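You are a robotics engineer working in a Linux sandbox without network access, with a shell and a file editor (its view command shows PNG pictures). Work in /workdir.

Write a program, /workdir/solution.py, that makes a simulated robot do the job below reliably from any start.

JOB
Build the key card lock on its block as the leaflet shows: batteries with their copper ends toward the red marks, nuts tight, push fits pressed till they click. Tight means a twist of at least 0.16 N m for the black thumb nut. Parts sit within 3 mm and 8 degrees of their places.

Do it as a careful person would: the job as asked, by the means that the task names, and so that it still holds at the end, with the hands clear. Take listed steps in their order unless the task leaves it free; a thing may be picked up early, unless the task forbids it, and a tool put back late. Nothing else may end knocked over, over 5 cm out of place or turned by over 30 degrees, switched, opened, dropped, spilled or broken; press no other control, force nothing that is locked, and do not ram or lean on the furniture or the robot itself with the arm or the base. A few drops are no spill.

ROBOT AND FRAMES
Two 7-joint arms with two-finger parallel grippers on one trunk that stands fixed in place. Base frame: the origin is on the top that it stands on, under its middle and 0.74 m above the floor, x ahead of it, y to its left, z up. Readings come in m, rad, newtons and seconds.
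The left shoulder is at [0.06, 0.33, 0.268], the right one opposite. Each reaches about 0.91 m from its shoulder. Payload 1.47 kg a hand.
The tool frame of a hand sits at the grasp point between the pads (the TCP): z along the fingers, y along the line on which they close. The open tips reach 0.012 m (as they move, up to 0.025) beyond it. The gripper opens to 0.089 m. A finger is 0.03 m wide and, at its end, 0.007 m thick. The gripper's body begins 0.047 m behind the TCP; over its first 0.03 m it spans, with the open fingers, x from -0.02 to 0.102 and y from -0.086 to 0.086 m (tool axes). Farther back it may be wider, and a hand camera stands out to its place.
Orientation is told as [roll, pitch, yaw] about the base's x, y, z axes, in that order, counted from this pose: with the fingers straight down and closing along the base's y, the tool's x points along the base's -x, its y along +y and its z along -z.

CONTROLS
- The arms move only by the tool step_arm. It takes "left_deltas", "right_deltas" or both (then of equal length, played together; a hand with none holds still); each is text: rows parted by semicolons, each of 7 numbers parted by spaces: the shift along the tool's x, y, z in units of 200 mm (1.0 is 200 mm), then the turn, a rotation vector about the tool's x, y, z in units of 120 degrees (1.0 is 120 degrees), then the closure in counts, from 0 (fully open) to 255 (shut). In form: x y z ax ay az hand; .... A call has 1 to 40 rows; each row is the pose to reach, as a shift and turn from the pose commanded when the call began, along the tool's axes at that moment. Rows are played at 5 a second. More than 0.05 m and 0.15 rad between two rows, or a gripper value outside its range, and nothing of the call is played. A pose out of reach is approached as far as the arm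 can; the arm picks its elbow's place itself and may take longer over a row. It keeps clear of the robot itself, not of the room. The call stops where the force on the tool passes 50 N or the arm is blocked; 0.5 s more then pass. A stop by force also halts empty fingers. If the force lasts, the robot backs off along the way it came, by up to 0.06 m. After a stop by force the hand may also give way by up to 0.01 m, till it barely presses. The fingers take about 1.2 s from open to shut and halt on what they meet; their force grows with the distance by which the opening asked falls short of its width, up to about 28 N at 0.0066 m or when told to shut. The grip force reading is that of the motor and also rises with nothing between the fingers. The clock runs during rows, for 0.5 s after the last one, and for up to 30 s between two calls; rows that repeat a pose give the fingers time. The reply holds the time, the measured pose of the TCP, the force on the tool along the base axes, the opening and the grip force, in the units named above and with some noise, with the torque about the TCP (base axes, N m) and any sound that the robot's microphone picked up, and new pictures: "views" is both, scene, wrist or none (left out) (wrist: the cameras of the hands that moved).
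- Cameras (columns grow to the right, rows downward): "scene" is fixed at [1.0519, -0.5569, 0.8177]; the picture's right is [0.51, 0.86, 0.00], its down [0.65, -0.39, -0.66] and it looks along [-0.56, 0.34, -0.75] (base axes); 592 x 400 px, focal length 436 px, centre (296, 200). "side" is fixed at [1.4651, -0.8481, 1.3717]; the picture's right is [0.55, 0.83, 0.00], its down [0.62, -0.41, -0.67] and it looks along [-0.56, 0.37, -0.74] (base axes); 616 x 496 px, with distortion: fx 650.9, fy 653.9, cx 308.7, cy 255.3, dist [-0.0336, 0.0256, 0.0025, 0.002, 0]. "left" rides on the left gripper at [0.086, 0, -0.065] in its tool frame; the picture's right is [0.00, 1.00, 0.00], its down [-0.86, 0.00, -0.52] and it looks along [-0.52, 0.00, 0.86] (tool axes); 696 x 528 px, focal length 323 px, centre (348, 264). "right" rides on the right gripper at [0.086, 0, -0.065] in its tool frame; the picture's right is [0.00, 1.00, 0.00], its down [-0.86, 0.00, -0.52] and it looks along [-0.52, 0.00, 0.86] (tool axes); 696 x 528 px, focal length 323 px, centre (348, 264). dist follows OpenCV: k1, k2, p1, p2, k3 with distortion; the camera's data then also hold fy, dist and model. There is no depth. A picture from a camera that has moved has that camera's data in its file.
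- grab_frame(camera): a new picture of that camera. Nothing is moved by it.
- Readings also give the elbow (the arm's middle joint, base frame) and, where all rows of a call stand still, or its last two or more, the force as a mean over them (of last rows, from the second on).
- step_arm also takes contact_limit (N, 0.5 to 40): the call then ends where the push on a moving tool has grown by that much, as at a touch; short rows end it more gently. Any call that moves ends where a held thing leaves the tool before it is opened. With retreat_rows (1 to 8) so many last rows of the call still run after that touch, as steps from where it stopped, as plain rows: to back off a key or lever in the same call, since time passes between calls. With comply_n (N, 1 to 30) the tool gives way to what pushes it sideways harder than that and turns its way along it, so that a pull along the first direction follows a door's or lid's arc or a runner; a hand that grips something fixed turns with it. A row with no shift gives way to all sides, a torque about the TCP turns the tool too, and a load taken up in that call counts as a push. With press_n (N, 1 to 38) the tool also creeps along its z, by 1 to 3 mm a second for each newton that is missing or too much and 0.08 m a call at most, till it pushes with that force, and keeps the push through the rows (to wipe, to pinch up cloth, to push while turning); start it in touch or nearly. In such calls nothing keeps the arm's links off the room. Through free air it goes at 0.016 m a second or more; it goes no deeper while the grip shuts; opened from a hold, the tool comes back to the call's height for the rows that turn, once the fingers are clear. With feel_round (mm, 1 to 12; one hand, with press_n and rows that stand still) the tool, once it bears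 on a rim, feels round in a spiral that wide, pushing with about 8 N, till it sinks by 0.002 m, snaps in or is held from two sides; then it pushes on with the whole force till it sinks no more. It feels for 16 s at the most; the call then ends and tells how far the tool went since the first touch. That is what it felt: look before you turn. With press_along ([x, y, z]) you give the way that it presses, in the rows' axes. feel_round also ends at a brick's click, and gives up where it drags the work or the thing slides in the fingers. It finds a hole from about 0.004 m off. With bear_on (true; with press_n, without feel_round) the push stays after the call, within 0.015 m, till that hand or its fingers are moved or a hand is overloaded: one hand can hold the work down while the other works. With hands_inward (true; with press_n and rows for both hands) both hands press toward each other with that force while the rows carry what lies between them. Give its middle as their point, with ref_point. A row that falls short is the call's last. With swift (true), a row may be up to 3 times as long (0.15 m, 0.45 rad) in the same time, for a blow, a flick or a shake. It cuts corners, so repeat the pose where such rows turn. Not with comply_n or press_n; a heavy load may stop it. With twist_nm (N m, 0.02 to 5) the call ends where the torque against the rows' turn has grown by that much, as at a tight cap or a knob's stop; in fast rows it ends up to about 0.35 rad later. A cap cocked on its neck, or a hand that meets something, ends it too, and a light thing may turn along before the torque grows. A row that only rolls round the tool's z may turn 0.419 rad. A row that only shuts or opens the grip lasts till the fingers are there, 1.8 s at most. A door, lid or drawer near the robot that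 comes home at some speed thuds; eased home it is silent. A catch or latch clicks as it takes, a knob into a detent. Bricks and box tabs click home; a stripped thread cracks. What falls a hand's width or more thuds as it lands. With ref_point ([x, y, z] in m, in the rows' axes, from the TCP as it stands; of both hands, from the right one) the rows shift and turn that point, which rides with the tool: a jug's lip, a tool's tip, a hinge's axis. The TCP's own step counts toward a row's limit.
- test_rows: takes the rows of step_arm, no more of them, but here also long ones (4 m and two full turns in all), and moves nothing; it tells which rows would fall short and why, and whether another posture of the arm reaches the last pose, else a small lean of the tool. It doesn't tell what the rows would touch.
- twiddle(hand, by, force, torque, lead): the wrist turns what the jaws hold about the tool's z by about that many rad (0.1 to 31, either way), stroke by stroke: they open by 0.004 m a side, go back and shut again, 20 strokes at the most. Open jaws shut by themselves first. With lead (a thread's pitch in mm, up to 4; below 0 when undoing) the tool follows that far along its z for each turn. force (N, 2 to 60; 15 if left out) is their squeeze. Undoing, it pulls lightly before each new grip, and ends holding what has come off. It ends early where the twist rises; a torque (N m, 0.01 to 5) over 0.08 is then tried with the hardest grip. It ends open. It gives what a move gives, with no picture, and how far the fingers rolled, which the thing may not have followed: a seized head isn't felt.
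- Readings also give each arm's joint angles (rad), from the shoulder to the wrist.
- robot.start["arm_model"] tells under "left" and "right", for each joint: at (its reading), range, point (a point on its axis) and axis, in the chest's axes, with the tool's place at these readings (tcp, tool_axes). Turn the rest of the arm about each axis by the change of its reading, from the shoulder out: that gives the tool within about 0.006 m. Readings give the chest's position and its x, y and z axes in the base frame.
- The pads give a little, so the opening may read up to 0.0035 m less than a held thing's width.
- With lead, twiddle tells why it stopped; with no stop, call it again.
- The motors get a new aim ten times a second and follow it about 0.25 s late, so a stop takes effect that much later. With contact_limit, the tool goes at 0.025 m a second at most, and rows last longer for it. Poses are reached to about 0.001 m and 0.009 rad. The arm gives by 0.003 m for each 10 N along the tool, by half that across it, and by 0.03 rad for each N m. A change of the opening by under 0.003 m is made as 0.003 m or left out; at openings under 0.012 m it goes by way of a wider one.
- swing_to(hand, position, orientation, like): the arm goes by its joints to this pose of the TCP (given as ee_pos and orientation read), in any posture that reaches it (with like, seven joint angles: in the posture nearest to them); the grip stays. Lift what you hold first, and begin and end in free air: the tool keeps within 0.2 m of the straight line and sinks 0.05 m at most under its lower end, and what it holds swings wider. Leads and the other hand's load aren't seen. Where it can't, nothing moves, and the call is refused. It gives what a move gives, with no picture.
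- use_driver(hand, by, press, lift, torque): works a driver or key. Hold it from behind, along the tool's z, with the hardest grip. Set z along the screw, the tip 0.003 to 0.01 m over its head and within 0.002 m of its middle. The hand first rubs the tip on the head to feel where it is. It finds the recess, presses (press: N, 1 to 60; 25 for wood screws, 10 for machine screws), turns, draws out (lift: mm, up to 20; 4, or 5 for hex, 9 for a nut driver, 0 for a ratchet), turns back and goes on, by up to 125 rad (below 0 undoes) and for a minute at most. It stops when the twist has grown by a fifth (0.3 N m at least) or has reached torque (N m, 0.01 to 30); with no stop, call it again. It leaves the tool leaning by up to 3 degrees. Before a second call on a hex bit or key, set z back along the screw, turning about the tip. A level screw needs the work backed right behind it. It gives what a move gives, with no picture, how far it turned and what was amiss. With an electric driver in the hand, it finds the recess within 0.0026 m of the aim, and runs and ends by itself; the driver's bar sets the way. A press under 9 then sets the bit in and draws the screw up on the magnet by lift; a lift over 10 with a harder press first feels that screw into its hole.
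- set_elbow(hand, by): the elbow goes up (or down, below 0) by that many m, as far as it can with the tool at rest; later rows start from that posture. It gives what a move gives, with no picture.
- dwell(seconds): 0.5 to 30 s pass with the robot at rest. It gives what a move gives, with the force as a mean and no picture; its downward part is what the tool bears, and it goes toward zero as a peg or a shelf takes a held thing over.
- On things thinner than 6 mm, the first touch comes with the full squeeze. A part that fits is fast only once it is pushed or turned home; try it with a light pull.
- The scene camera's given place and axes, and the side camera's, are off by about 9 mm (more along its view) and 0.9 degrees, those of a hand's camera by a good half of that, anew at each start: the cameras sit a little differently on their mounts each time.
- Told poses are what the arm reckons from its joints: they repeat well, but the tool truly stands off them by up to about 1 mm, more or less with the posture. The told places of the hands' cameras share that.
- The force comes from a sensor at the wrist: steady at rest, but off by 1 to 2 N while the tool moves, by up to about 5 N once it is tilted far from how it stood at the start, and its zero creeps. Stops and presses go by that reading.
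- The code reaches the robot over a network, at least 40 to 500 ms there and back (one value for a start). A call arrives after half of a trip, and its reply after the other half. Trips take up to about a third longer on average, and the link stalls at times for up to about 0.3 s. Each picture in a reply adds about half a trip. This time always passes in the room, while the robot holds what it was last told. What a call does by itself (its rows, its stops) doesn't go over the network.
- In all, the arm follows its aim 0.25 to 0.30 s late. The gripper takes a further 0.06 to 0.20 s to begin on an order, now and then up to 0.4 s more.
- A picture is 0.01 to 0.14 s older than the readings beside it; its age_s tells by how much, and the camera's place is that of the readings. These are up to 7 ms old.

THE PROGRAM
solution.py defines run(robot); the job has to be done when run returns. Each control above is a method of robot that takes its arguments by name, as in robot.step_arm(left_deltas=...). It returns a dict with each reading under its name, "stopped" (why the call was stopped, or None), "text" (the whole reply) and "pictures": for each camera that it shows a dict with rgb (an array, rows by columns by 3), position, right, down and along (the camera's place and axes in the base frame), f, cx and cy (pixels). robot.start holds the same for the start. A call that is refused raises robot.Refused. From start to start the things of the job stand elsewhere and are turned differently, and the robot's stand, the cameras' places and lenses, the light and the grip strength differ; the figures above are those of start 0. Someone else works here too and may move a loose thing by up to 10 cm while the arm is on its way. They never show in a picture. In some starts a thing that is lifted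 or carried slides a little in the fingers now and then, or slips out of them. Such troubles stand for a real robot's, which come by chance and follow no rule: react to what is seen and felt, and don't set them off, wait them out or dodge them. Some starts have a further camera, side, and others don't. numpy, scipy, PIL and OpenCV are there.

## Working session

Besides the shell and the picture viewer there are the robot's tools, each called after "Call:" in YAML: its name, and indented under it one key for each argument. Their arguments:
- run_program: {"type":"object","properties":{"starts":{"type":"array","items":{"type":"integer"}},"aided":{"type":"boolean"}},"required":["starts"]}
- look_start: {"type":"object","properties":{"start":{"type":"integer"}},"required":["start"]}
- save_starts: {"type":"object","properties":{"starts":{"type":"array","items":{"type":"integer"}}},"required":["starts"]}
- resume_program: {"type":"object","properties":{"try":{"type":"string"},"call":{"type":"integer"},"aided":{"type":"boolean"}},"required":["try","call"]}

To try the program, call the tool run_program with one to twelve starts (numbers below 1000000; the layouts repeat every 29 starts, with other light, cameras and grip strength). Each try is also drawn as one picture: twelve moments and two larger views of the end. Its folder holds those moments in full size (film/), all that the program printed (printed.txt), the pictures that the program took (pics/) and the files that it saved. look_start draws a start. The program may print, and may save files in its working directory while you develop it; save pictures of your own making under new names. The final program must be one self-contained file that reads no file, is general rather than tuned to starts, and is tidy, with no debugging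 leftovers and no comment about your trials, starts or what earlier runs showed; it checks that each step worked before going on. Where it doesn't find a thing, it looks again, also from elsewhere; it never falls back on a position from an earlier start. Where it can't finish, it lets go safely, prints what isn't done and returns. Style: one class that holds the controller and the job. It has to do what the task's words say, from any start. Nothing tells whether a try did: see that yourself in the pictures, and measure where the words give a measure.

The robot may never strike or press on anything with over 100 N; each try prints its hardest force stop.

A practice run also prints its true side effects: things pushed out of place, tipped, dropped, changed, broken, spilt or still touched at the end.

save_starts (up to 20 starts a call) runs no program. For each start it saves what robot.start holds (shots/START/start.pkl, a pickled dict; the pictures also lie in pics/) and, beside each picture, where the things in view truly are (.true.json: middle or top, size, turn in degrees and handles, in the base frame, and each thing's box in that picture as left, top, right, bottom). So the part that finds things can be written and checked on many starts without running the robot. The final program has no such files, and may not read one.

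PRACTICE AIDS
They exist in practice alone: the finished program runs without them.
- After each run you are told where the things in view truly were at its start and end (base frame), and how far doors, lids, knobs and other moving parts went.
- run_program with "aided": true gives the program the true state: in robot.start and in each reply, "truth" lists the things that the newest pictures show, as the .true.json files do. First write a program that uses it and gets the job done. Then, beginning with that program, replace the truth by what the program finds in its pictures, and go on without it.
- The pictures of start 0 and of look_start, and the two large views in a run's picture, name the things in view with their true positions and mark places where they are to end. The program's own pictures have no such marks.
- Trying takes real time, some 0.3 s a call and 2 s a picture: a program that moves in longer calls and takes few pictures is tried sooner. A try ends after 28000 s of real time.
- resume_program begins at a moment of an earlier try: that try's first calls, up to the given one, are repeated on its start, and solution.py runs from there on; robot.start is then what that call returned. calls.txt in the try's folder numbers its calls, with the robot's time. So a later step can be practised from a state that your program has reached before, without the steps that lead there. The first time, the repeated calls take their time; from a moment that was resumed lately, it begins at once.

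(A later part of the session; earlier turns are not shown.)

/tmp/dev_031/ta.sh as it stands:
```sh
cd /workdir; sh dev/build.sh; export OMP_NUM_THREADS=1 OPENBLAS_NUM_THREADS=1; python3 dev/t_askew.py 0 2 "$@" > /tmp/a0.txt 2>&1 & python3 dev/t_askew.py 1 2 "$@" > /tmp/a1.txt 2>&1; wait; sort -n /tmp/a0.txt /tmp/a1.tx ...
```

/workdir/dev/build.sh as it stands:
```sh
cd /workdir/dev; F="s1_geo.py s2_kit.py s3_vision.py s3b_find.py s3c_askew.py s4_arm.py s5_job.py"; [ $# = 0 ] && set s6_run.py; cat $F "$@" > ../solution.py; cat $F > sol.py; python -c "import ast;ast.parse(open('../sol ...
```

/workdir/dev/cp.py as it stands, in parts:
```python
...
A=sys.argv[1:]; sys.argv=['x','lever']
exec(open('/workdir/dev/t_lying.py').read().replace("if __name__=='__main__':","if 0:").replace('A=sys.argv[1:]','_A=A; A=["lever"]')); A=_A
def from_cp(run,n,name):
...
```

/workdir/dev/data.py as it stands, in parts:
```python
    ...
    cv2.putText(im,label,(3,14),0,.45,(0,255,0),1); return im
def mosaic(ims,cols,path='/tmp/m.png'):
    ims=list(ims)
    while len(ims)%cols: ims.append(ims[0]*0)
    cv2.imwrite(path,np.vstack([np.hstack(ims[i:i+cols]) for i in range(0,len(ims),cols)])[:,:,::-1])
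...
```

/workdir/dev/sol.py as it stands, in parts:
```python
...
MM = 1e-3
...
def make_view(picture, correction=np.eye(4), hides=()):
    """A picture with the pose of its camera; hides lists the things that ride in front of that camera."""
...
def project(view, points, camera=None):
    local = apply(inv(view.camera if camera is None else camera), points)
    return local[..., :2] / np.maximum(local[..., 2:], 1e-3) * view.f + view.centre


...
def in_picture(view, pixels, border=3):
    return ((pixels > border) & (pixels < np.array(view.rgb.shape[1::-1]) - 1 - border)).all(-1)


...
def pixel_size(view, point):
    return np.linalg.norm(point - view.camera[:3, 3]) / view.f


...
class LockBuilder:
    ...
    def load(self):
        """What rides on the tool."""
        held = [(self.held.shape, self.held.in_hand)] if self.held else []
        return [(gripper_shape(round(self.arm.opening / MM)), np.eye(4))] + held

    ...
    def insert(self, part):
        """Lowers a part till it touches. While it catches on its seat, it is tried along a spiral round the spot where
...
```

View /workdir/runs/032_start201/film.png

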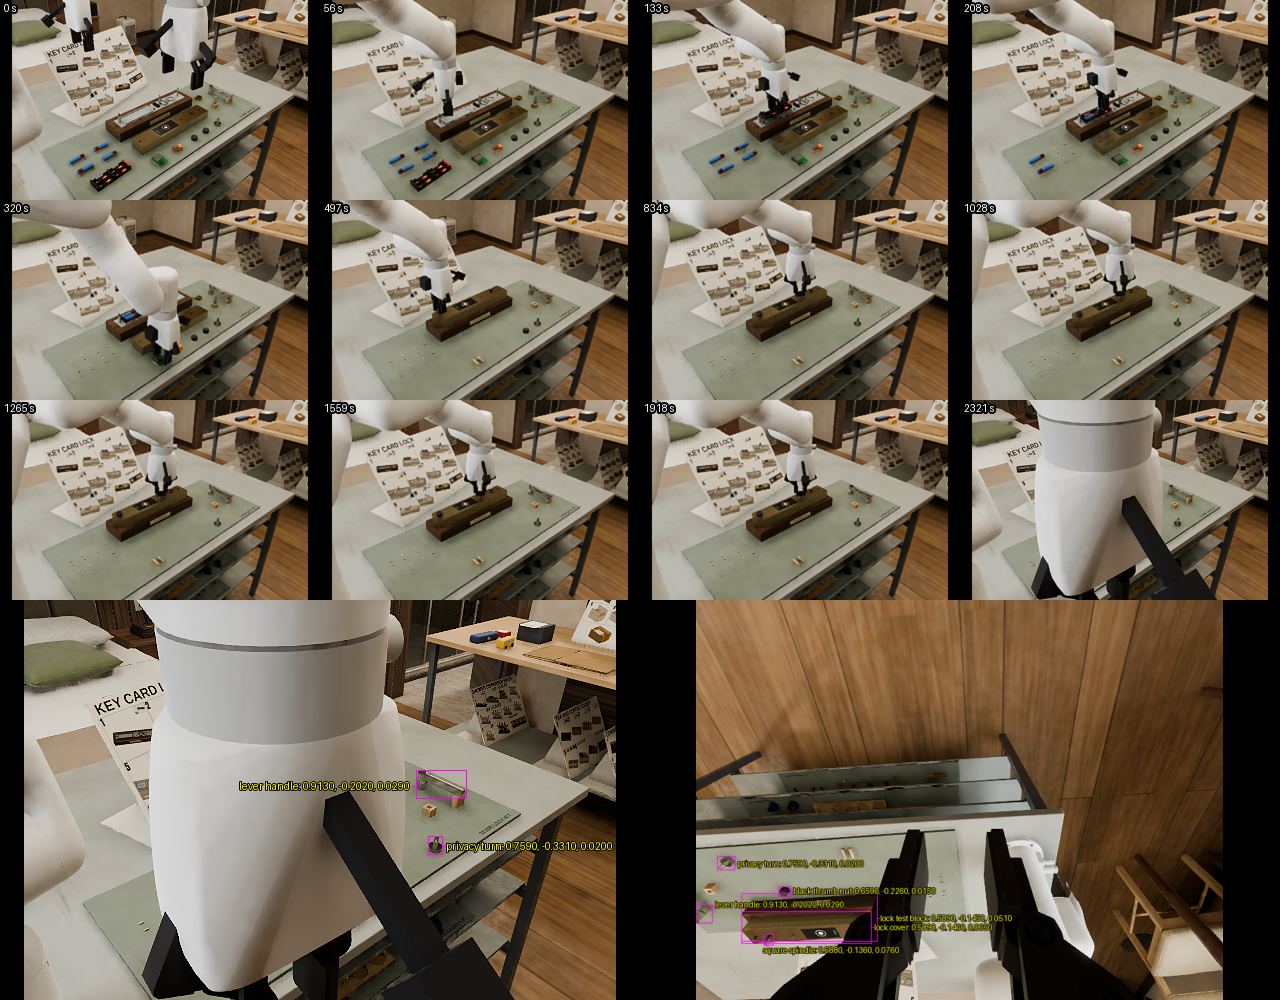

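```bash
cd /workdir && cat > dev/pc.py <<'EOF'
"""crops from the pictures of an unaided run: pc.py RUN_start x y z n0 n1 [half_mm] [step]"""
import sys, json, glob, numpy as np, cv2
sys.path.insert(0,'/workdir/dev')
from sol import *
def pics(run,n0=0,n1=9999,cams=('right','left')):
    for f in sorted(glob.glob(f'/workdir/runs/{run}/pics/*.json'), key=lambda f:int(f.split('/')[-1].split('_')[0])):
        n,cam=f.split('/')[-1][:-5].split('_'); n=int(n)
        if n0<=n<=n1 and cam in cams:
            d=json.load(open(f)); d['rgb']=cv2.imread(f[:-5]+'.png')[:,:,::-1]; d['n']=n; d['cam']=cam; yield d
if __name__=='__main__':
    run=sys.argv[1]; p=np.array(list(map(float,sys.argv[2:5]))); n0,n1=map(int,sys.argv[5:7]); half=float(sys.argv[7])*MM if len(sys.argv)>7 else 0.03
    out=[]
    for d in list(pics(run,n0,n1))[::int(sys.argv[8]) if len(sys.argv)>8 else 1]:
        v=make_view(d); px=project(v,p[None])[0]
        if half and not in_picture(v,px): continue
        if half:
            s=200/(2*half/pixel_size(v,p)); M=np.array([[s,0,100-s*px[0]],[0,s,100-s*px[1]]])
            im=cv2.warpAffine(np.ascontiguousarray(d['rgb']),M,(200,200),flags=cv2.INTER_CUBIC)
        else: im=cv2.resize(np.ascontiguousarray(d['rgb']),(300,228),interpolation=cv2.INTER_AREA)
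        im=np.uint8(255*(im/255.)**0.7)
        cv2.putText(im,str(d['n']),(2,12),0,0.45,(255,255,0),1); out.append(im)
    w=7 if half else 5; out=out[:w*5]
    while len(out)%w: out.append(np.zeros_like(out[0]))
    cv2.imwrite('/tmp/m.png',np.vstack([np.hstack(out[k:k+w]) for k in range(0,len(out),w)])[:,:,::-1])
EOF
ls runs/032_start201/pics | grep png | tr '\n' ' ' | cut -c1-1500; sed -n 329,380p runs/032_start201/calls.txt | tr '\n' ';'
```

```text
000_left.png 000_right.png 000_scene.png 000_side.png 006_scene.png 011_right.png 012_side.png 017_right.png 022_right.png 027_right.png 032_right.png 037_right.png 042_right.png 047_right.png 051_right.png 056_right.png 061_right.png 066_right.png 070_right.png 078_right.png 094_right.png 099_right.png 1002_right.png 1007_right.png 1011_right.png 1015_right.png 1019_right.png 1023_right.png 1026_right.png 102_right.png 1032_right.png 1045_right.png 1058_right.png 1072_right.png 1085_right.png 1098_right.png 109_right.png 1111_right.png 1133_right.png 1137_right.png 1141_right.png 1145_right.png 1149_right.png 1153_right.png 1157_right.png 1160_right.png 1166_right.png 1179_right.png 1192_right.png 1206_right.png 1219_right.png 1232_right.png 123_right.png 1245_right.png 1266_right.png 1270_right.png 1274_right.png 1279_right.png 1283_right.png 1287_right.png 128_right.png 1291_right.png 1295_right.png 1298_right.png 1304_right.png 1317_right.png 131_right.png 1330_right.png 1343_right.png 1357_right.png 1370_right.png 1383_right.png 138_right.png 1404_right.png 1408_right.png 1412_right.png 1416_right.png 1420_right.png 1424_right.png 1428_right.png 1431_right.png 1438_right.png 1451_right.png 1464_right.png 1477_right.png 1490_right.png 1503_right.png 1516_right.png 151_right.png 1538_right.png 1542_right.png 1546_right.png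 1550_right.png 1554_right.png 1558_right.png 1562_right.png 1566_right.png 1569_right.png 156_right.png 1575_right.png 1588_right.png 159_right.png 1601
329 677.3 s twiddle;330 678.7 s step_arm;331 680.2 s step_arm;332 681.6 s step_arm;333 681.7 s grab_frame;334 685.1 s step_arm;335 687.9 s swing_to;336 689.0 s step_arm;337 689.1 s grab_frame;338 690.5 s step_arm;339 693.1 s step_arm;340 693.1 s grab_frame;341 695.4 s step_arm;342 696.9 s step_arm;343 698.2 s step_arm;344 699.8 s swing_to;345 701.3 s step_arm;346 702.7 s step_arm;347 705.4 s step_arm;348 706.9 s swing_to;349 707.9 s step_arm;350 708.0 s grab_frame;351 709.4 s step_arm;352 712.3 s swing_to;353 713.3 s step_arm;354 713.4 s grab_frame;355 714.8 s step_arm;356 716.0 s swing_to;357 717.1 s step_arm;358 717.2 s grab_frame;359 718.7 s step_arm;360 720.1 s swing_to;361 721.2 s step_arm;362 721.3 s grab_frame;363 722.8 s step_arm;364 724.1 s swing_to;365 725.2 s step_arm;366 725.3 s grab_frame;367 726.9 s step_arm;368 729.3 s swing_to;369 730.4 s step_arm;370 730.5 s grab_frame;371 732.0 s step_arm;372 733.3 s swing_to;373 734.3 s step_arm;374 734.4 s grab_frame;375 737.3 s step_arm;376 740.1 s swing_to;377 742.0 s step_arm;378 742.1 s grab_frame;379 743.7 s step_arm;380 746.6 s swing_to;
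```

```bash
cd /workdir && python3 dev/pc.py 032_start201 0.659 -0.226 0.015 345 620 22
```

```text
(no output)
```

View /tmp/m.png

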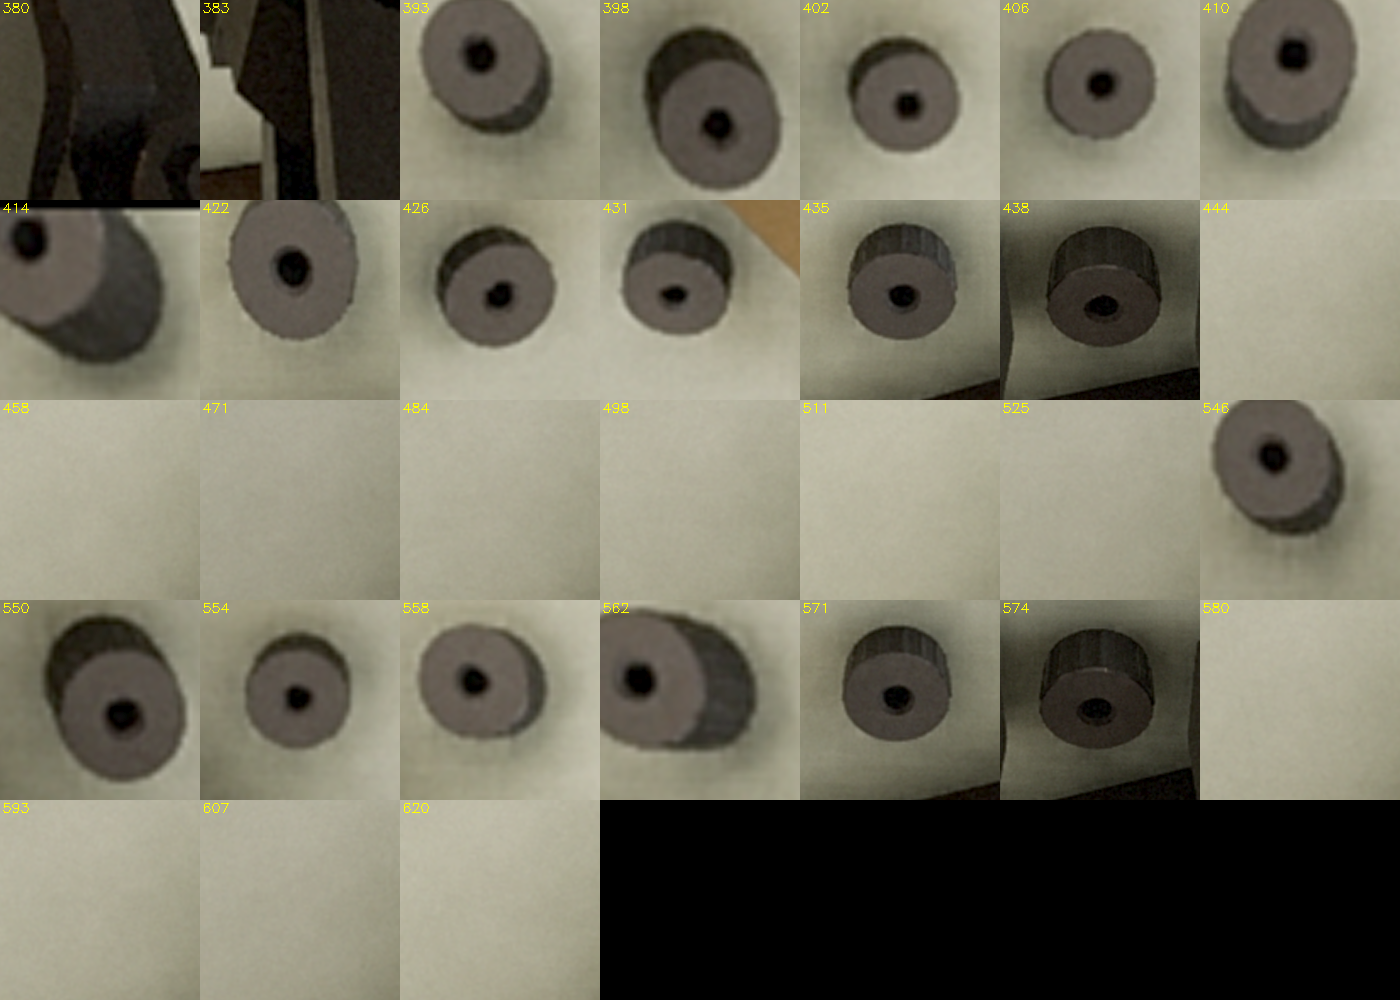

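```bash
cd /workdir && grep twiddle runs/032_start207/calls.txt | tr '\n' ';'; echo; grep twiddle runs/032_start223/calls.txt | tr '\n' ';'; python3 dev/pc.py 032_start207 0.56 -0.28 0.015 375 560 0
```

```text
351 594.6 s twiddle;354 637.4 s twiddle;357 688.8 s twiddle;360 726.5 s twiddle;
374 727.3 s twiddle;377 770.6 s twiddle;380 821.6 s twiddle;383 859.8 s twiddle;765 1586.1 s twiddle;768 1592.6 s twiddle;771 1599.4 s twiddle;774 1606.0 s twiddle;777 1612.9 s twiddle;780 1619.5 s twiddle;783 1626.3 s twiddle;786 1632.9 s twiddle;789 1639.7 s twiddle;792 1646.4 s twiddle;795 1653.0 s twiddle;798 1659.8 s twiddle;
```

View /tmp/m.png

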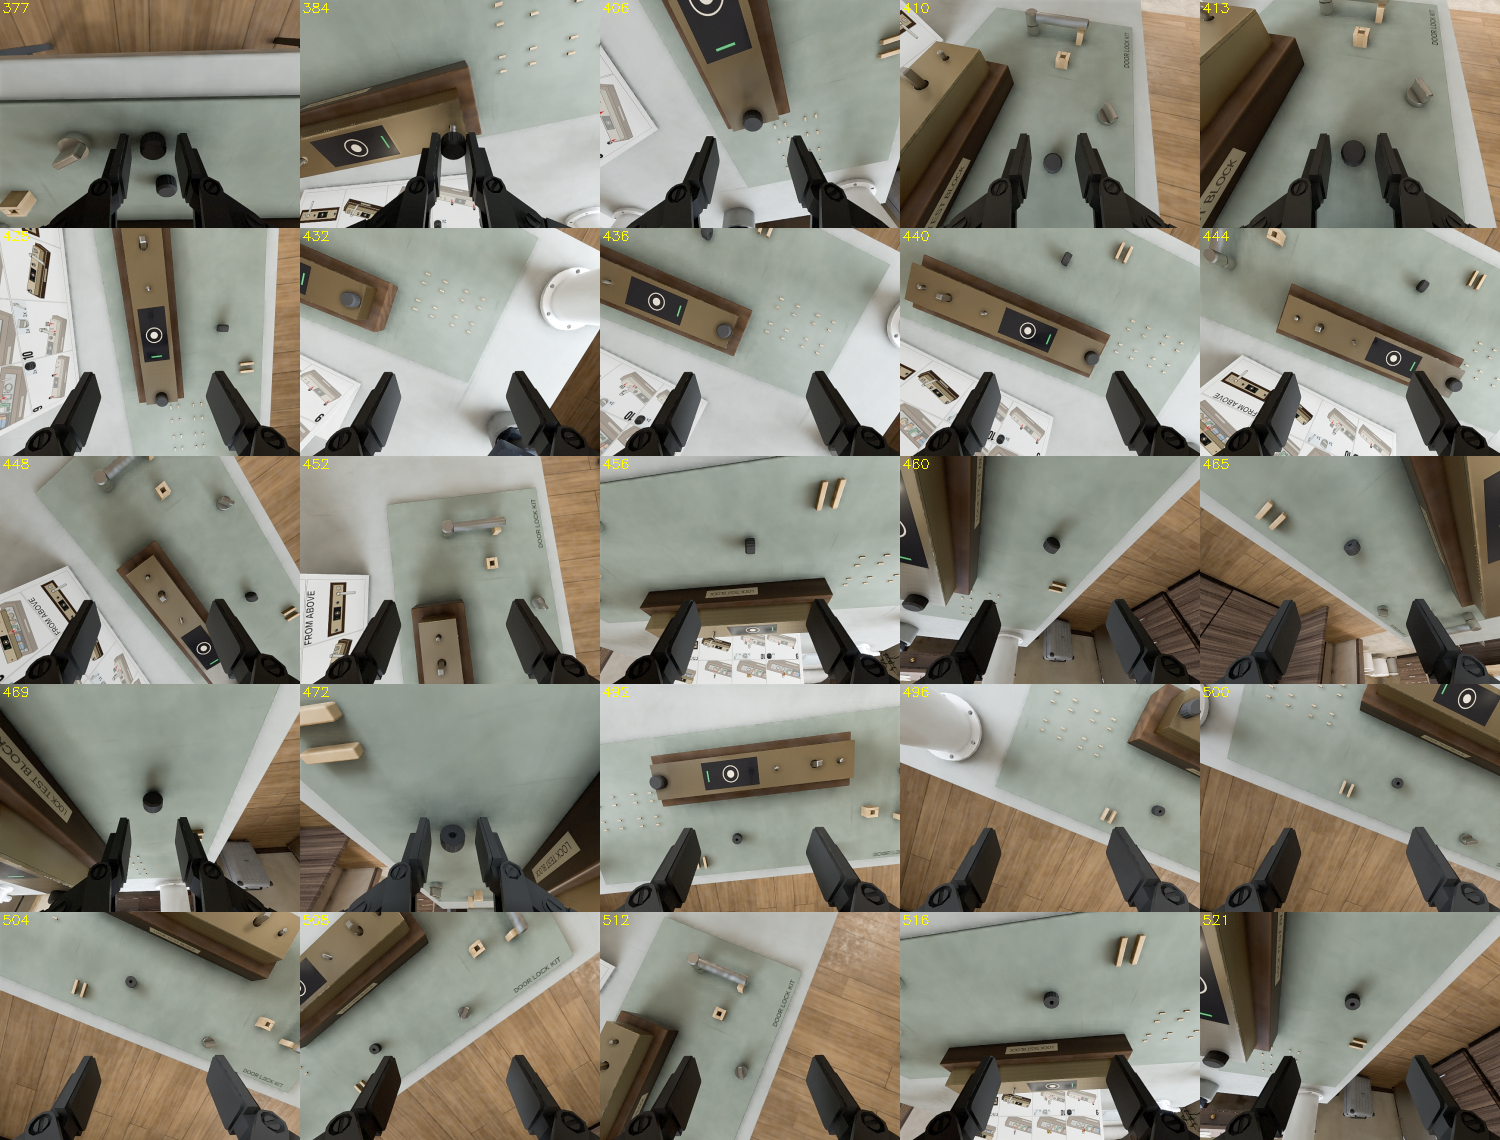

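```bash
cd /workdir && python3 dev/pc.py 032_start223 0.56 -0.28 0.015 440 640 0; sed -n 383,470p runs/032_start223/calls.txt | awk '{printf "%s:%s:%s ", $1,$2,substr($4,1,2)}'
```

```text
383:859.8:tw 384:861.6:st 385:863.2:st 386:864.9:st 387:865.1:gr 388:870.3:st 389:872.6:sw 390:873.8:st 391:874.1:gr 392:876.0:st 393:878.7:st 394:879.0:gr 395:881.6:st 396:883.2:st 397:885.2:st 398:887.4:sw 399:889.5:sw 400:890.9:st 401:893.8:st 402:895.5:st 403:897.2:st 404:898.8:st 405:900.4:st 406:902.9:st 407:905.1:sw 408:906.4:st 409:906.6:gr 410:908.5:st 411:911.4:sw 412:913.4:st 413:913.7:gr 414:915.5:st 415:917.8:sw 416:919.8:st 417:920.0:gr 418:921.9:st 419:924.1:sw 420:926.1:st 421:926.3:gr 422:928.1:st 423:929.4:sw 424:930.6:st 425:930.9:gr 426:932.6:st 427:934.0:sw 428:935.2:st 429:935.5:gr 430:937.1:st 431:938.6:sw 432:939.8:st 433:940.1:gr 434:943.4:st 435:946.5:sw 436:947.7:st 437:948.0:gr 438:949.9:st 439:953.0:sw 440:954.2:st 441:954.5:gr 442:956.4:st 443:959.4:sw 444:960.6:st 445:960.9:gr 446:972.1:st 447:975.5:sw 448:976.7:st 449:978.1:st 450:982.2:sw 451:983.5:st 452:983.8:gr 453:985.3:st 454:988.2:sw 455:989.4:st 456:989.7:gr 457:991.2:st 458:993.9:sw 459:995.1:st 460:995.4:gr 461:996.9:st 462:999.8:sw 463:1001.1:st 464:1001.4:gr 465:1005.0:st 466:1007.5:sw 467:1009.0:st 468:1009.2:gr 469:1010.9:st 470:1013.7:st 
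```

View /tmp/m.png

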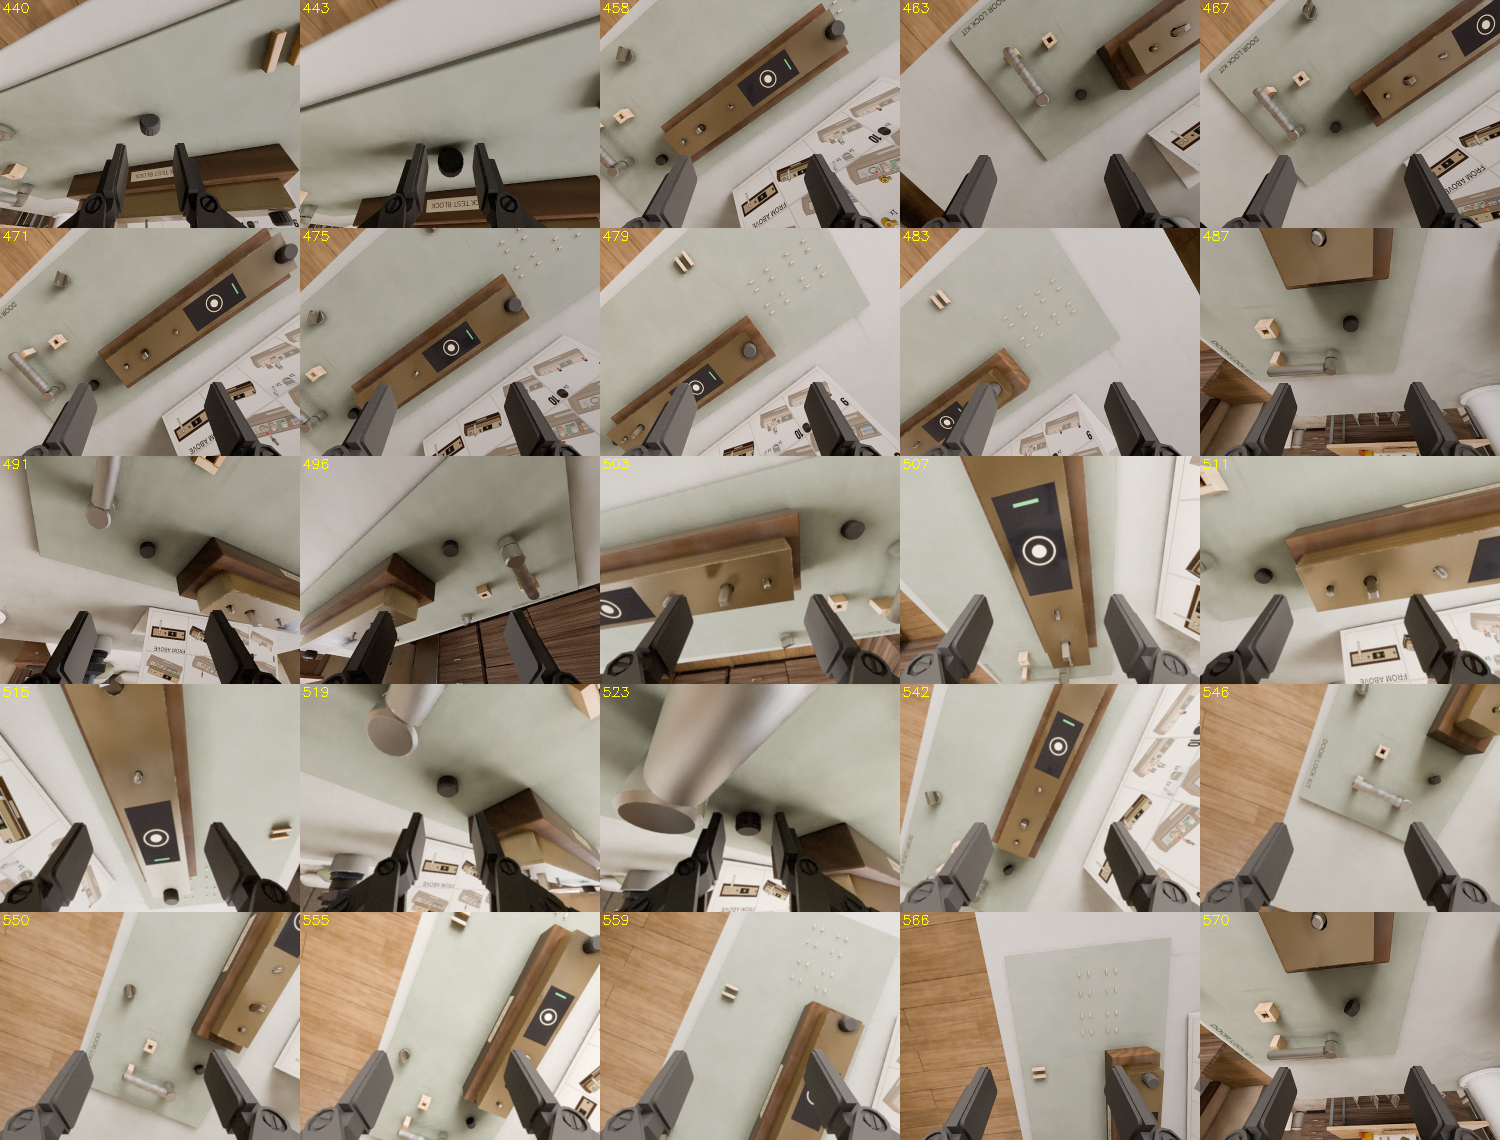

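```bash
cd /workdir
cat dev/t_askew.py; cat dev/data.py | head -70; cat dev/mv.py
```

```text
# t_askew.py k n [names]: offline test of search_askew on recorded inspections (cases k, k+n, ...)
import sys; A=sys.argv[1:]
exec(open('/workdir/dev/data.py').read())
def cases():
    for d in sorted(glob.glob('/workdir/runs/0[2-9][0-9]_*/inspect.pkl')):
        d=d[:-12]; run,n=d.split('/')[-1].split('_start'); R=records(d,'views'); seen=[]
        if int(run)<24: continue
        for i in records(d,'inspect'):
            rs=[r for r in R if r['call']<=i['call']][-3:]; name=i['name']; sh=SHAPES[name]; g=apply(i['guess'],sh.centre); ps=load_parts(rs[-1])
            ts=[t for r in rs for t in things_of(r['truth']) if TRUE_NAMES.get(t['name'])==name and np.abs(t['centre']-g)[:2].max()<0.1 and not any(p.name==name and np.linalg.norm(apply(p.frame,sh.centre)-t['centre'])<0.006 for p in ps)]
            if ts and all(r['who']=='look_at' for r in rs) and sum(m==name for m,_ in seen)<2 and not any(m==name and np.linalg.norm(np.subtract(c,ts[-1]['centre']))<0.006 for m,c in seen):
                seen.append((name,ts[-1]['centre'])); yield run,n,name,rs,g,ts[-1]
if __name__=='__main__':
  for k,(run,n,name,rs,g,t) in enumerate(cases()):
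    if k%int(A[1])!=int(A[0]) or (A[2:] and name not in A[2:] and str(k) not in A[2:]): continue
    views=[vw(run,n,r) for r in rs]; r=rs[-1]; scene=scene_of(r,load_parts(r)); sh=SHAPES[name]; t0=time.process_time()
    d=LockBuilder.__new__(LockBuilder); d.block,d.parts,d.rests,d.arms=r['block'],load_parts(r),[(RESTS[a],f) for a,f in r['rests']],{}
    it=iter(views); d.look_at=lambda *a:[next(it)]; keep=d.matches; ms=[]
    d.matches=lambda *a:ms.extend(keep(*a)) or ms
    d.inspect(name,pose(g-sh.centre))
    def err(m): return np.linalg.norm(apply(m.frame,sh.centre)-t['centre'])/MM
    def ok(m): return err(m)<3.2 and (name=='battery' or abs(tilt_of(m.frame)/DEG-t['tilt'])<10)
    o=list(range(len(ms)))
    f=lambda j:'#%d %.2f/%.2f e%.0f t%.0f'%(j,ms[j].share,ms[j].score,err(ms[j]),tilt_of(ms[j].frame)/DEG)
    good=[j for j in o if ok(ms[j])]; bad=[j for j in o if not ok(ms[j])]
    if good and good[0]==o[0]: print(k,name[:4],'t%d'%t['tilt'],'OK %.2f>%.2f'%(merit(name,ms[0]),merit(name,ms[bad[0]]) if bad else 0),flush=True)
    else: print(k,n,name,'t%d'%t['tilt'],'BAD',o and f(o[0]),'| good',good and f(good[0]),flush=True)
import sys,os,json,glob,pickle,time
os.chdir('/tmp')
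exec(open('/workdir/dev/sol.py').read()+open('/workdir/dev/xdev.py').read())
LOG=sys.stdout
fit=plain_fit
def records(run,name='fits'):
    f=open(run+f'/{name}.pkl','rb'); R=[]
    while True:
        try: R.append(pickle.load(f))
        except EOFError: return R
def view_from(png,r):
    return SimpleNamespace(rgb=cv2.imread(png)[:,:,::-1].astype(np.float32),f=r['f'],centre=r['centre'],told=r['told'],camera=r['camera'],blur=None,paints=None,hides=[(gripper_shape(round(r['width']/MM)),r['tool'])])
# kit layout in the block frame as measured on start 0
KIT=[('holder',-285.5,-154.8,4),('battery',-245.3,-28.8,180),('battery',-245.8,-83.4,0),('battery',-330.5,-28,0),('battery',-330.7,-83.2,180),('reader',-139.5,-200.2,0),('motor',-60.3,-200.4,70),
 ('follower',244.6,-30.4,-20),('spindle',244.5,-115.5,0),('cover',-0.5,-117,0),('nut',24.6,-199.8,0),('nut',86.6,-200.1,0),('turn',154.5,-200.1,30),('lever',320.3,-35.5,0)]
def kit(block): return [(n,block@flat(x*MM,y*MM,0,a*DEG)) for n,x,y,a in KIT]
def survey(n,run='018'):
    out=[]
    for k in ('s0','s1','s2'):
        r=pickle.load(open(f'/workdir/runs/{run}_start{n}/k_{k}.pkl','rb')); out.append(view_from(f'/workdir/runs/{run}_start{n}/k_{k}.png',r))
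    return out,r['block']
STARTS=[2,5,9,10,13,17,20,22,24,26]
def draw(view,scene,im=None,col=(0,255,255),z=1):
    im=cv2.resize(np.clip(view.rgb,0,255).astype(np.uint8),None,fx=z,fy=z,interpolation=cv2.INTER_CUBIC) if im is None else im
    for k,(s,f) in enumerate(scene):
        e=visible_edges(view,s,f,scene[:k]+scene[k+1:])
        for p in e.pixel:
            x,y=np.round((p+.5)*z-.5).astype(int); im[y,x]=col
    return im
def all_views(n,run='018'):
    """calibration + survey views, recalibrated together"""
    p=f'/tmp/av_{run}_{n}.pkl'
    if os.path.exists(p): return pickle.load(open(p,'rb'))
    d=f'/workdir/runs/{run}_start{n}'
    views,B=survey(n,run); scene=[(SHAPES[a],f) for a,f in kit(B)]
    cal=[view_from(f"{d}/v{r['call']:03d}.png",r) for r in records(d) if r['who']=='calibrate_camera']
    C=inv(views[0].told)@views[0].camera
    for v in cal: v.camera=v.told@C
    m=[fit([v],BLOCK,seek(v,BLOCK,B,scene,.008,DEG),scene,FREE).matched[0] for v in cal+views]
    C2,B2=calibrate(m,B)
    for v in cal+views: v.camera=v.told@C2
    print(n,'old',show(C),show(B),'\n   new',show(C2),show(B2))
    print('   ',*[show(fit([v],BLOCK,B2,scene).frame,B2).replace(' 0.00 | ',' ').replace('-0.00 ','').replace('0.00 ','') for v in cal+views])
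    pickle.dump((cal+views,B2),open(p,'wb')); return cal+views,B2
def eight_views(n):
    views,B=all_views(n); r=pickle.load(open(f'/workdir/runs/018_start{n}/k_block.pkl','rb')); v=view_from(f'/workdir/runs/018_start{n}/k_block.png',r)
    v.camera=v.told@inv(views[0].told)@views[0].camera
    for w in views: w.blur=None; w.paints=None
    return views+[v],B
def load_parts(r):
    ps=[SimpleNamespace(**p) for p in r['parts']]
    for p in ps: p.shape,p.kind=SHAPES[p.name],KINDS[p.name]
    return ps
def scene_of(r,ps,*but):
    return [(BLOCK,r['block'])]+[(p.shape,p.frame) for p in ps if not any(p is b for b in but)]+[(RESTS[n],f) for n,f in r['rests']]
def get(run,n,call):
    r=next(r for r in records(f'/workdir/runs/{run}_start{n}','views') if r['call']==call)
    return r,view_from(f'/workdir/runs/{run}_start{n}/v{call:03d}.png',r)
def crop_at(view,point,half=60,z=2.5,scene=None,others=(),label=''):
    c=project(view,np.asarray(point)).round().astype(int)
    im=cv2.copyMakeBorder(np.clip(view.rgb,0,255).astype(np.uint8),400,400,400,400,cv2.BORDER_CONSTANT)
    c=np.clip(c,-300,[990,820]); x0,y0=c-half
    im=cv2.resize(im[y0+400:y0+400+2*half,x0+400:x0+400+2*half],None,fx=z,fy=z,interpolation=cv2.INTER_CUBIC)
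    for k,(s,f) in enumerate(scene or []):
        e=visible_edges(view,s,f,list(others))
        for p in e.pixel:
            x,y=np.round((p-(x0,y0)+.5)*z-.5).astype(int)
            if 0<=x<im.shape[1] and 0<=y<im.shape[0]: im[y,x]=[(0,255,255),(255,0,255),(255,255,0)][k%3]
    cv2.putText(im,label,(3,14),0,.45,(0,255,0),1); return im
def mosaic(ims,cols,path='/tmp/m.png'):
exec(open('/workdir/dev/data.py').read())
for d in sorted(sum((glob.glob(f'/workdir/runs/{a}_*') for a in sys.argv[1:]),[])):
    try: R=records(d,'views')
    except Exception: continue
    seen=set(); out=[]
    for r in R:
        if r['block'] is None or not r['parts'] or r['held']: continue
        ps=load_parts(r)
        for t in things_of(r['truth']):
            n=TRUE_NAMES.get(t['name'])
            if not n or n in seen: continue
            mine=[p for p in ps if p.name==n]
            if len(mine)<len(KINDS[n].seats): continue
            ds=[np.linalg.norm(t['centre']-apply(p.frame,p.shape.centre)) for p in mine]
            if min(ds)>0.008:
                seen.add(n); loose=[p for p in mine if p.seat is None]
                if not loose: continue
                p=min(loose,key=lambda p:np.linalg.norm((apply(p.frame,p.shape.centre)-r['tool'][:3,3])[:2]))
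                f=true_frame(t,p.shape)
                out.append(f"{n}@{r['call']} t={r.get('time')} by {((t['centre']-apply(p.frame,p.shape.centre))@r['block'][:3,:3]/MM).round()} yaw {wrap(t['yaw']*DEG-yaw_of(p.frame))/DEG:.0f} tilt {t['tilt']} room {clearance(scene_of(r,ps,p),[(p.shape,f)])/MM:.0f} (no rests {clearance(scene_of(r,ps,p)[:len(ps)],[(p.shape,f)])/MM:.0f})")
    print(d.split('/')[-1],len(R),out)
```

```bash
cd /workdir && timeout 560 sh dev/ta.sh nut; cat dev/x5.py; cat /tmp/tests.py; cat dev/go5.sh; cat dev/t_lying.py; cat dev/cp.py
```

```text
8 nut t0 1.49>1.41;13 nut t0 1.54>1.53;53 nut t0 1.69>1.60;101 nut t0 1.62>1.56;136 nut t0 1.61>1.60;
86 138 nut t0 BAD #0 0.92/1.69 e62 t180 | good []
153 176 nut t0 BAD #0 0.89/1.64 e1 t180 | good #3 0.87/1.60 e0 t0

def slot():
    for k in range(100):
        try: os.mkdir(f'/tmp/slots/{k}'); return k
        except FileExistsError: pass

class X(Dev):
    most, longest, drop = 6, 1400, None
    def line_up(s, part):
        if s.drop is not None:
            share, s.drop = s.drop, None
            if isinstance(share, tuple):
                s.travel(pose(apply(s.block, np.array(share) * MM) - apply(part.frame, part.shape.centre)) @ s.arm.aim)
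            elif share > 0:
                stops = s.route(s.over(part, part.kind.entry + 0.012), CRUISE + 0.028 * (share > 0.5))
                at = between(stops[0], stops[-1], share)
                s.travel(at) if share > 0.05 else s.move(at)
            log('DROP', part.name, share, show(part.frame, s.block))
            s.held = None; s.set_opening(float(s.reading('gripper_width')) + 0.008); s.lose(part, 'was dropped')
        super().line_up(part)

    def put(s, name, up, x, y, yaw, rise):
        part = s.loose(name)[0]; old = part.frame
        for turn in (0, 30, -30, 60, -60, 90, -90, 135, -135, 180):
            plan = s.plan(part, [s.block @ flat(x * MM, y * MM, rise * MM - MAT_TOP, (yaw + turn) * DEG) @ lie(name, up)], True)
            if plan: break
        else: raise RuntimeError('no plan for the set-up')
        s.hover(part, plan); part.frame = s.confirm(part, False); s.take(part, plan); part.home = plan.place; s.let_go()
        s.move(raised(s.arm.aim, 0.05)); part.frame = old

    def shove(s, name, y):
        part = s.loose(name)[0]; way = s.block[:3, 1] * np.sign(y)
        point = apply(part.frame, (0, -np.sign(y) * part.shape.high[1], part.shape.high[2]))
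        s.touch(tips_on(point - 0.003 * way - (0, 0, MM), np.arctan2(way[1], way[0]) + np.pi, 30 * DEG), 0.008)
        s.press(8, line(s.arm.aim, pose(way * abs(y) * MM) @ s.arm.aim, 0.002))
        s.move(raised(s.arm.aim, 0.04), 0.01)

U = (0, 0, 1)
def M(*names): return [('mount', n, None) for n in names]
def D(name, share): return [('mount', name, share)]
exec(open('/tmp/tests.py').read())

def run(robot):
    import traceback
    try:
        b = [t['centre'] for t in things_of(robot.start['truth']) if t['name'] == 'lock test block']
        tests = [v for k, v in TESTS.items() if b and np.hypot(*np.subtract(k, b[0][:2])) < 0.003]
        if not tests:
            d = Dev(robot); d.most, d.longest = 7, 1800; d.run(); return log('END', d.reply['time_s'])
        d = X(robot); d.clear_the_view(); d.find_block(); d.find_parts()
        for how, name, *a in tests[0]:
            log('TEST', how, name, a, '%.0f s' % d.reply['time_s']); d.mishaps = 0
            try:
                if how == 'mount':
                    d.drop = a[0]; seats = KINDS[name].seats[::-1 if name == 'nut' else 1]
                    part = d.complete(name, seats[sum(p.name == name and p.seat is not None for p in d.parts)]); d.measure_seated(part); log('MOUNTED', name)
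                    if name == 'lever': d.straighten(part)
                else:
                    getattr(d, how)(name, *a); d.robot.grab_frame(camera='scene'); d.audit()
            except (RuntimeError, TimeoutError) as e:
                log('FAILED', name, repr(e)); d.let_go()
            if d.reply['time_s'] > d.longest: break
        log('END', d.reply['time_s'])
    except Exception:
        log(traceback.format_exc()); print('EXC')
TESTS = {
  (0.555, -0.109): M('holder') + D('battery', (-200, 108, 14)) + D('battery', (-415, -60, 12)) + M('battery') + D('battery', (-230, 98, 14)) + D('reader', 0.5),
  (0.581, -0.098): D('holder', 0.5) + D('reader', 0.55) + D('motor', 0.5) + D('follower', 0.5) + D('spindle', 0.5),
  (0.574, -0.222): M('holder', 'reader', 'motor', 'follower') + D('spindle', 0.08) + M('cover') + D('nut', 0.5) + D('turn', 0.6) + D('lever', 0.55),
}
python3 -c "
s=open('/workdir/dev/x5.py').read().replace(\"exec(open('/tmp/tests.py').read())\",open('/tmp/tests.py').read()); open('/tmp/x5.py','w').write(s)"
rm -rf /tmp/slots; mkdir -m 777 /tmp/slots; sh /workdir/dev/build.sh xdev.py /tmp/x5.py; date
# t_lying.py names [seed] [least gap mm] [starts]: planner on parts that lie in every way near their places
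import sys
A=sys.argv[1:]; sys.argv=sys.argv[:1]
exec(open('/workdir/dev/t_plan.py').read().split("if __name__")[0])
LOG=open('/dev/null','w')
seed=int(A[1]) if len(A)>1 else 0; GAP=float(A[2])*MM if len(A)>2 else 0.007; STARTS=list(map(int,A[3].split(','))) if len(A)>3 else (0,3,9,22)
def setup(name,k,n):
    rng=np.random.default_rng([seed,k,n,len(name)]); d=offline(n)
    for nm,kind in KINDS.items():
        if nm==name: break
        for seat in kind.seats:
            p=d.loose(nm)[0]; p.frame=d.block@seat; p.seat=seat
    part=d.loose(name)[0]; c=apply(part.frame,part.shape.centre); yaw0=yaw_of(part.frame)
    while True:
        a,r=rng.uniform(0,6.28),rng.uniform(0.0,0.1)
        yaw=yaw0+rng.uniform(-0.3,0.3) if name in('lever','cover','holder') else rng.uniform(0,6.28)
        f=flat(c[0]+r*np.cos(a),c[1]+r*np.sin(a),0,yaw)@LIES[name][k]
        on=np.min((MAT - apply(inv(d.block), apply(f,part.shape.centre))[:2, None]) * BOTH)
        room=clearance(d.obstacles(part),[(part.shape,f)])
        if GAP<room<GAP+(1 if GAP>0.005 else 0.006) and on>0.01: break
    part.frame=f
    return d,part,room
def chain(d,part):
    out=[]; name=part.name
    for k in range(6):
        keep=d.loose; d.loose=lambda nm:[part]; _,p=d.choose(name,KINDS[name].seats[0]); d.loose=keep
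        s=lambda p:'%s%.0f g%d %.0f/%.0f'%(p.hand[0],p.cost,[g is p.grip for g in part.kind.grips+part.kind.spare].index(True),slant((part.frame@p.grasp)[:3,2])/DEG,slant((p.place@p.grasp)[:3,2])/DEG)
        if p: out.append('D '+s(p)); break
        p=d.plan_halt(part,KINDS[name].seats[0])
        if not p:
            d.touch=d.press=d.move=lambda *a,**k:None
            try: d.drag(part); out.append('NONE'); break
            except RuntimeError: d.parts.append(part); out.append('drag'); continue
        out.append('h %s t%.0f'%(s(p),tilt_of(p.place)/DEG))
        f=settled(name,p.place@pose(turn=0.06*np.cross(p.place[2,:3],part.frame[2,:3]))); part.frame=raised(f,-ground_gap(part.shape,f))
    else: out.append('LOOP')
    return out
if __name__=='__main__':
  for key in A[0].split(','):
    name=key.rstrip('0123456789')
    for k in [int(c) for c in key[len(name):]] or range(len(LIES[name])):
      res=[]
      for n in STARTS:
        d,part,room=setup(name,k,n); t=time.process_time(); out=chain(d,part)
        res.append('[%d r%.0f %s %.0fs]'%(n,room/MM,' > '.join(out),time.process_time()-t))
      sys.stdout.write('%s%d '%(name,k)+' '.join(res)+'\n'); sys.stdout.flush()
import sys
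A=sys.argv[1:]; sys.argv=['x','lever']
exec(open('/workdir/dev/t_lying.py').read().replace("if __name__=='__main__':","if 0:").replace('A=sys.argv[1:]','_A=A; A=["lever"]')); A=_A
def from_cp(run,n,name):
    d=Dev(SimpleNamespace(start={},Refused=Exception),f'/workdir/runs/{run}_start{n}/cp_{name}.pkl'); return d
def from_view(run,n,cp,call):
    d=from_cp(run,n,cp); f=open(f'/workdir/runs/{run}_start{n}/views.pkl','rb')
    while (r:=pickle.load(f))['call']<call: pass
    return d,r
say=lambda *a: (sys.stdout.write(' '.join(map(str,a))+'\n'),sys.stdout.flush())
```

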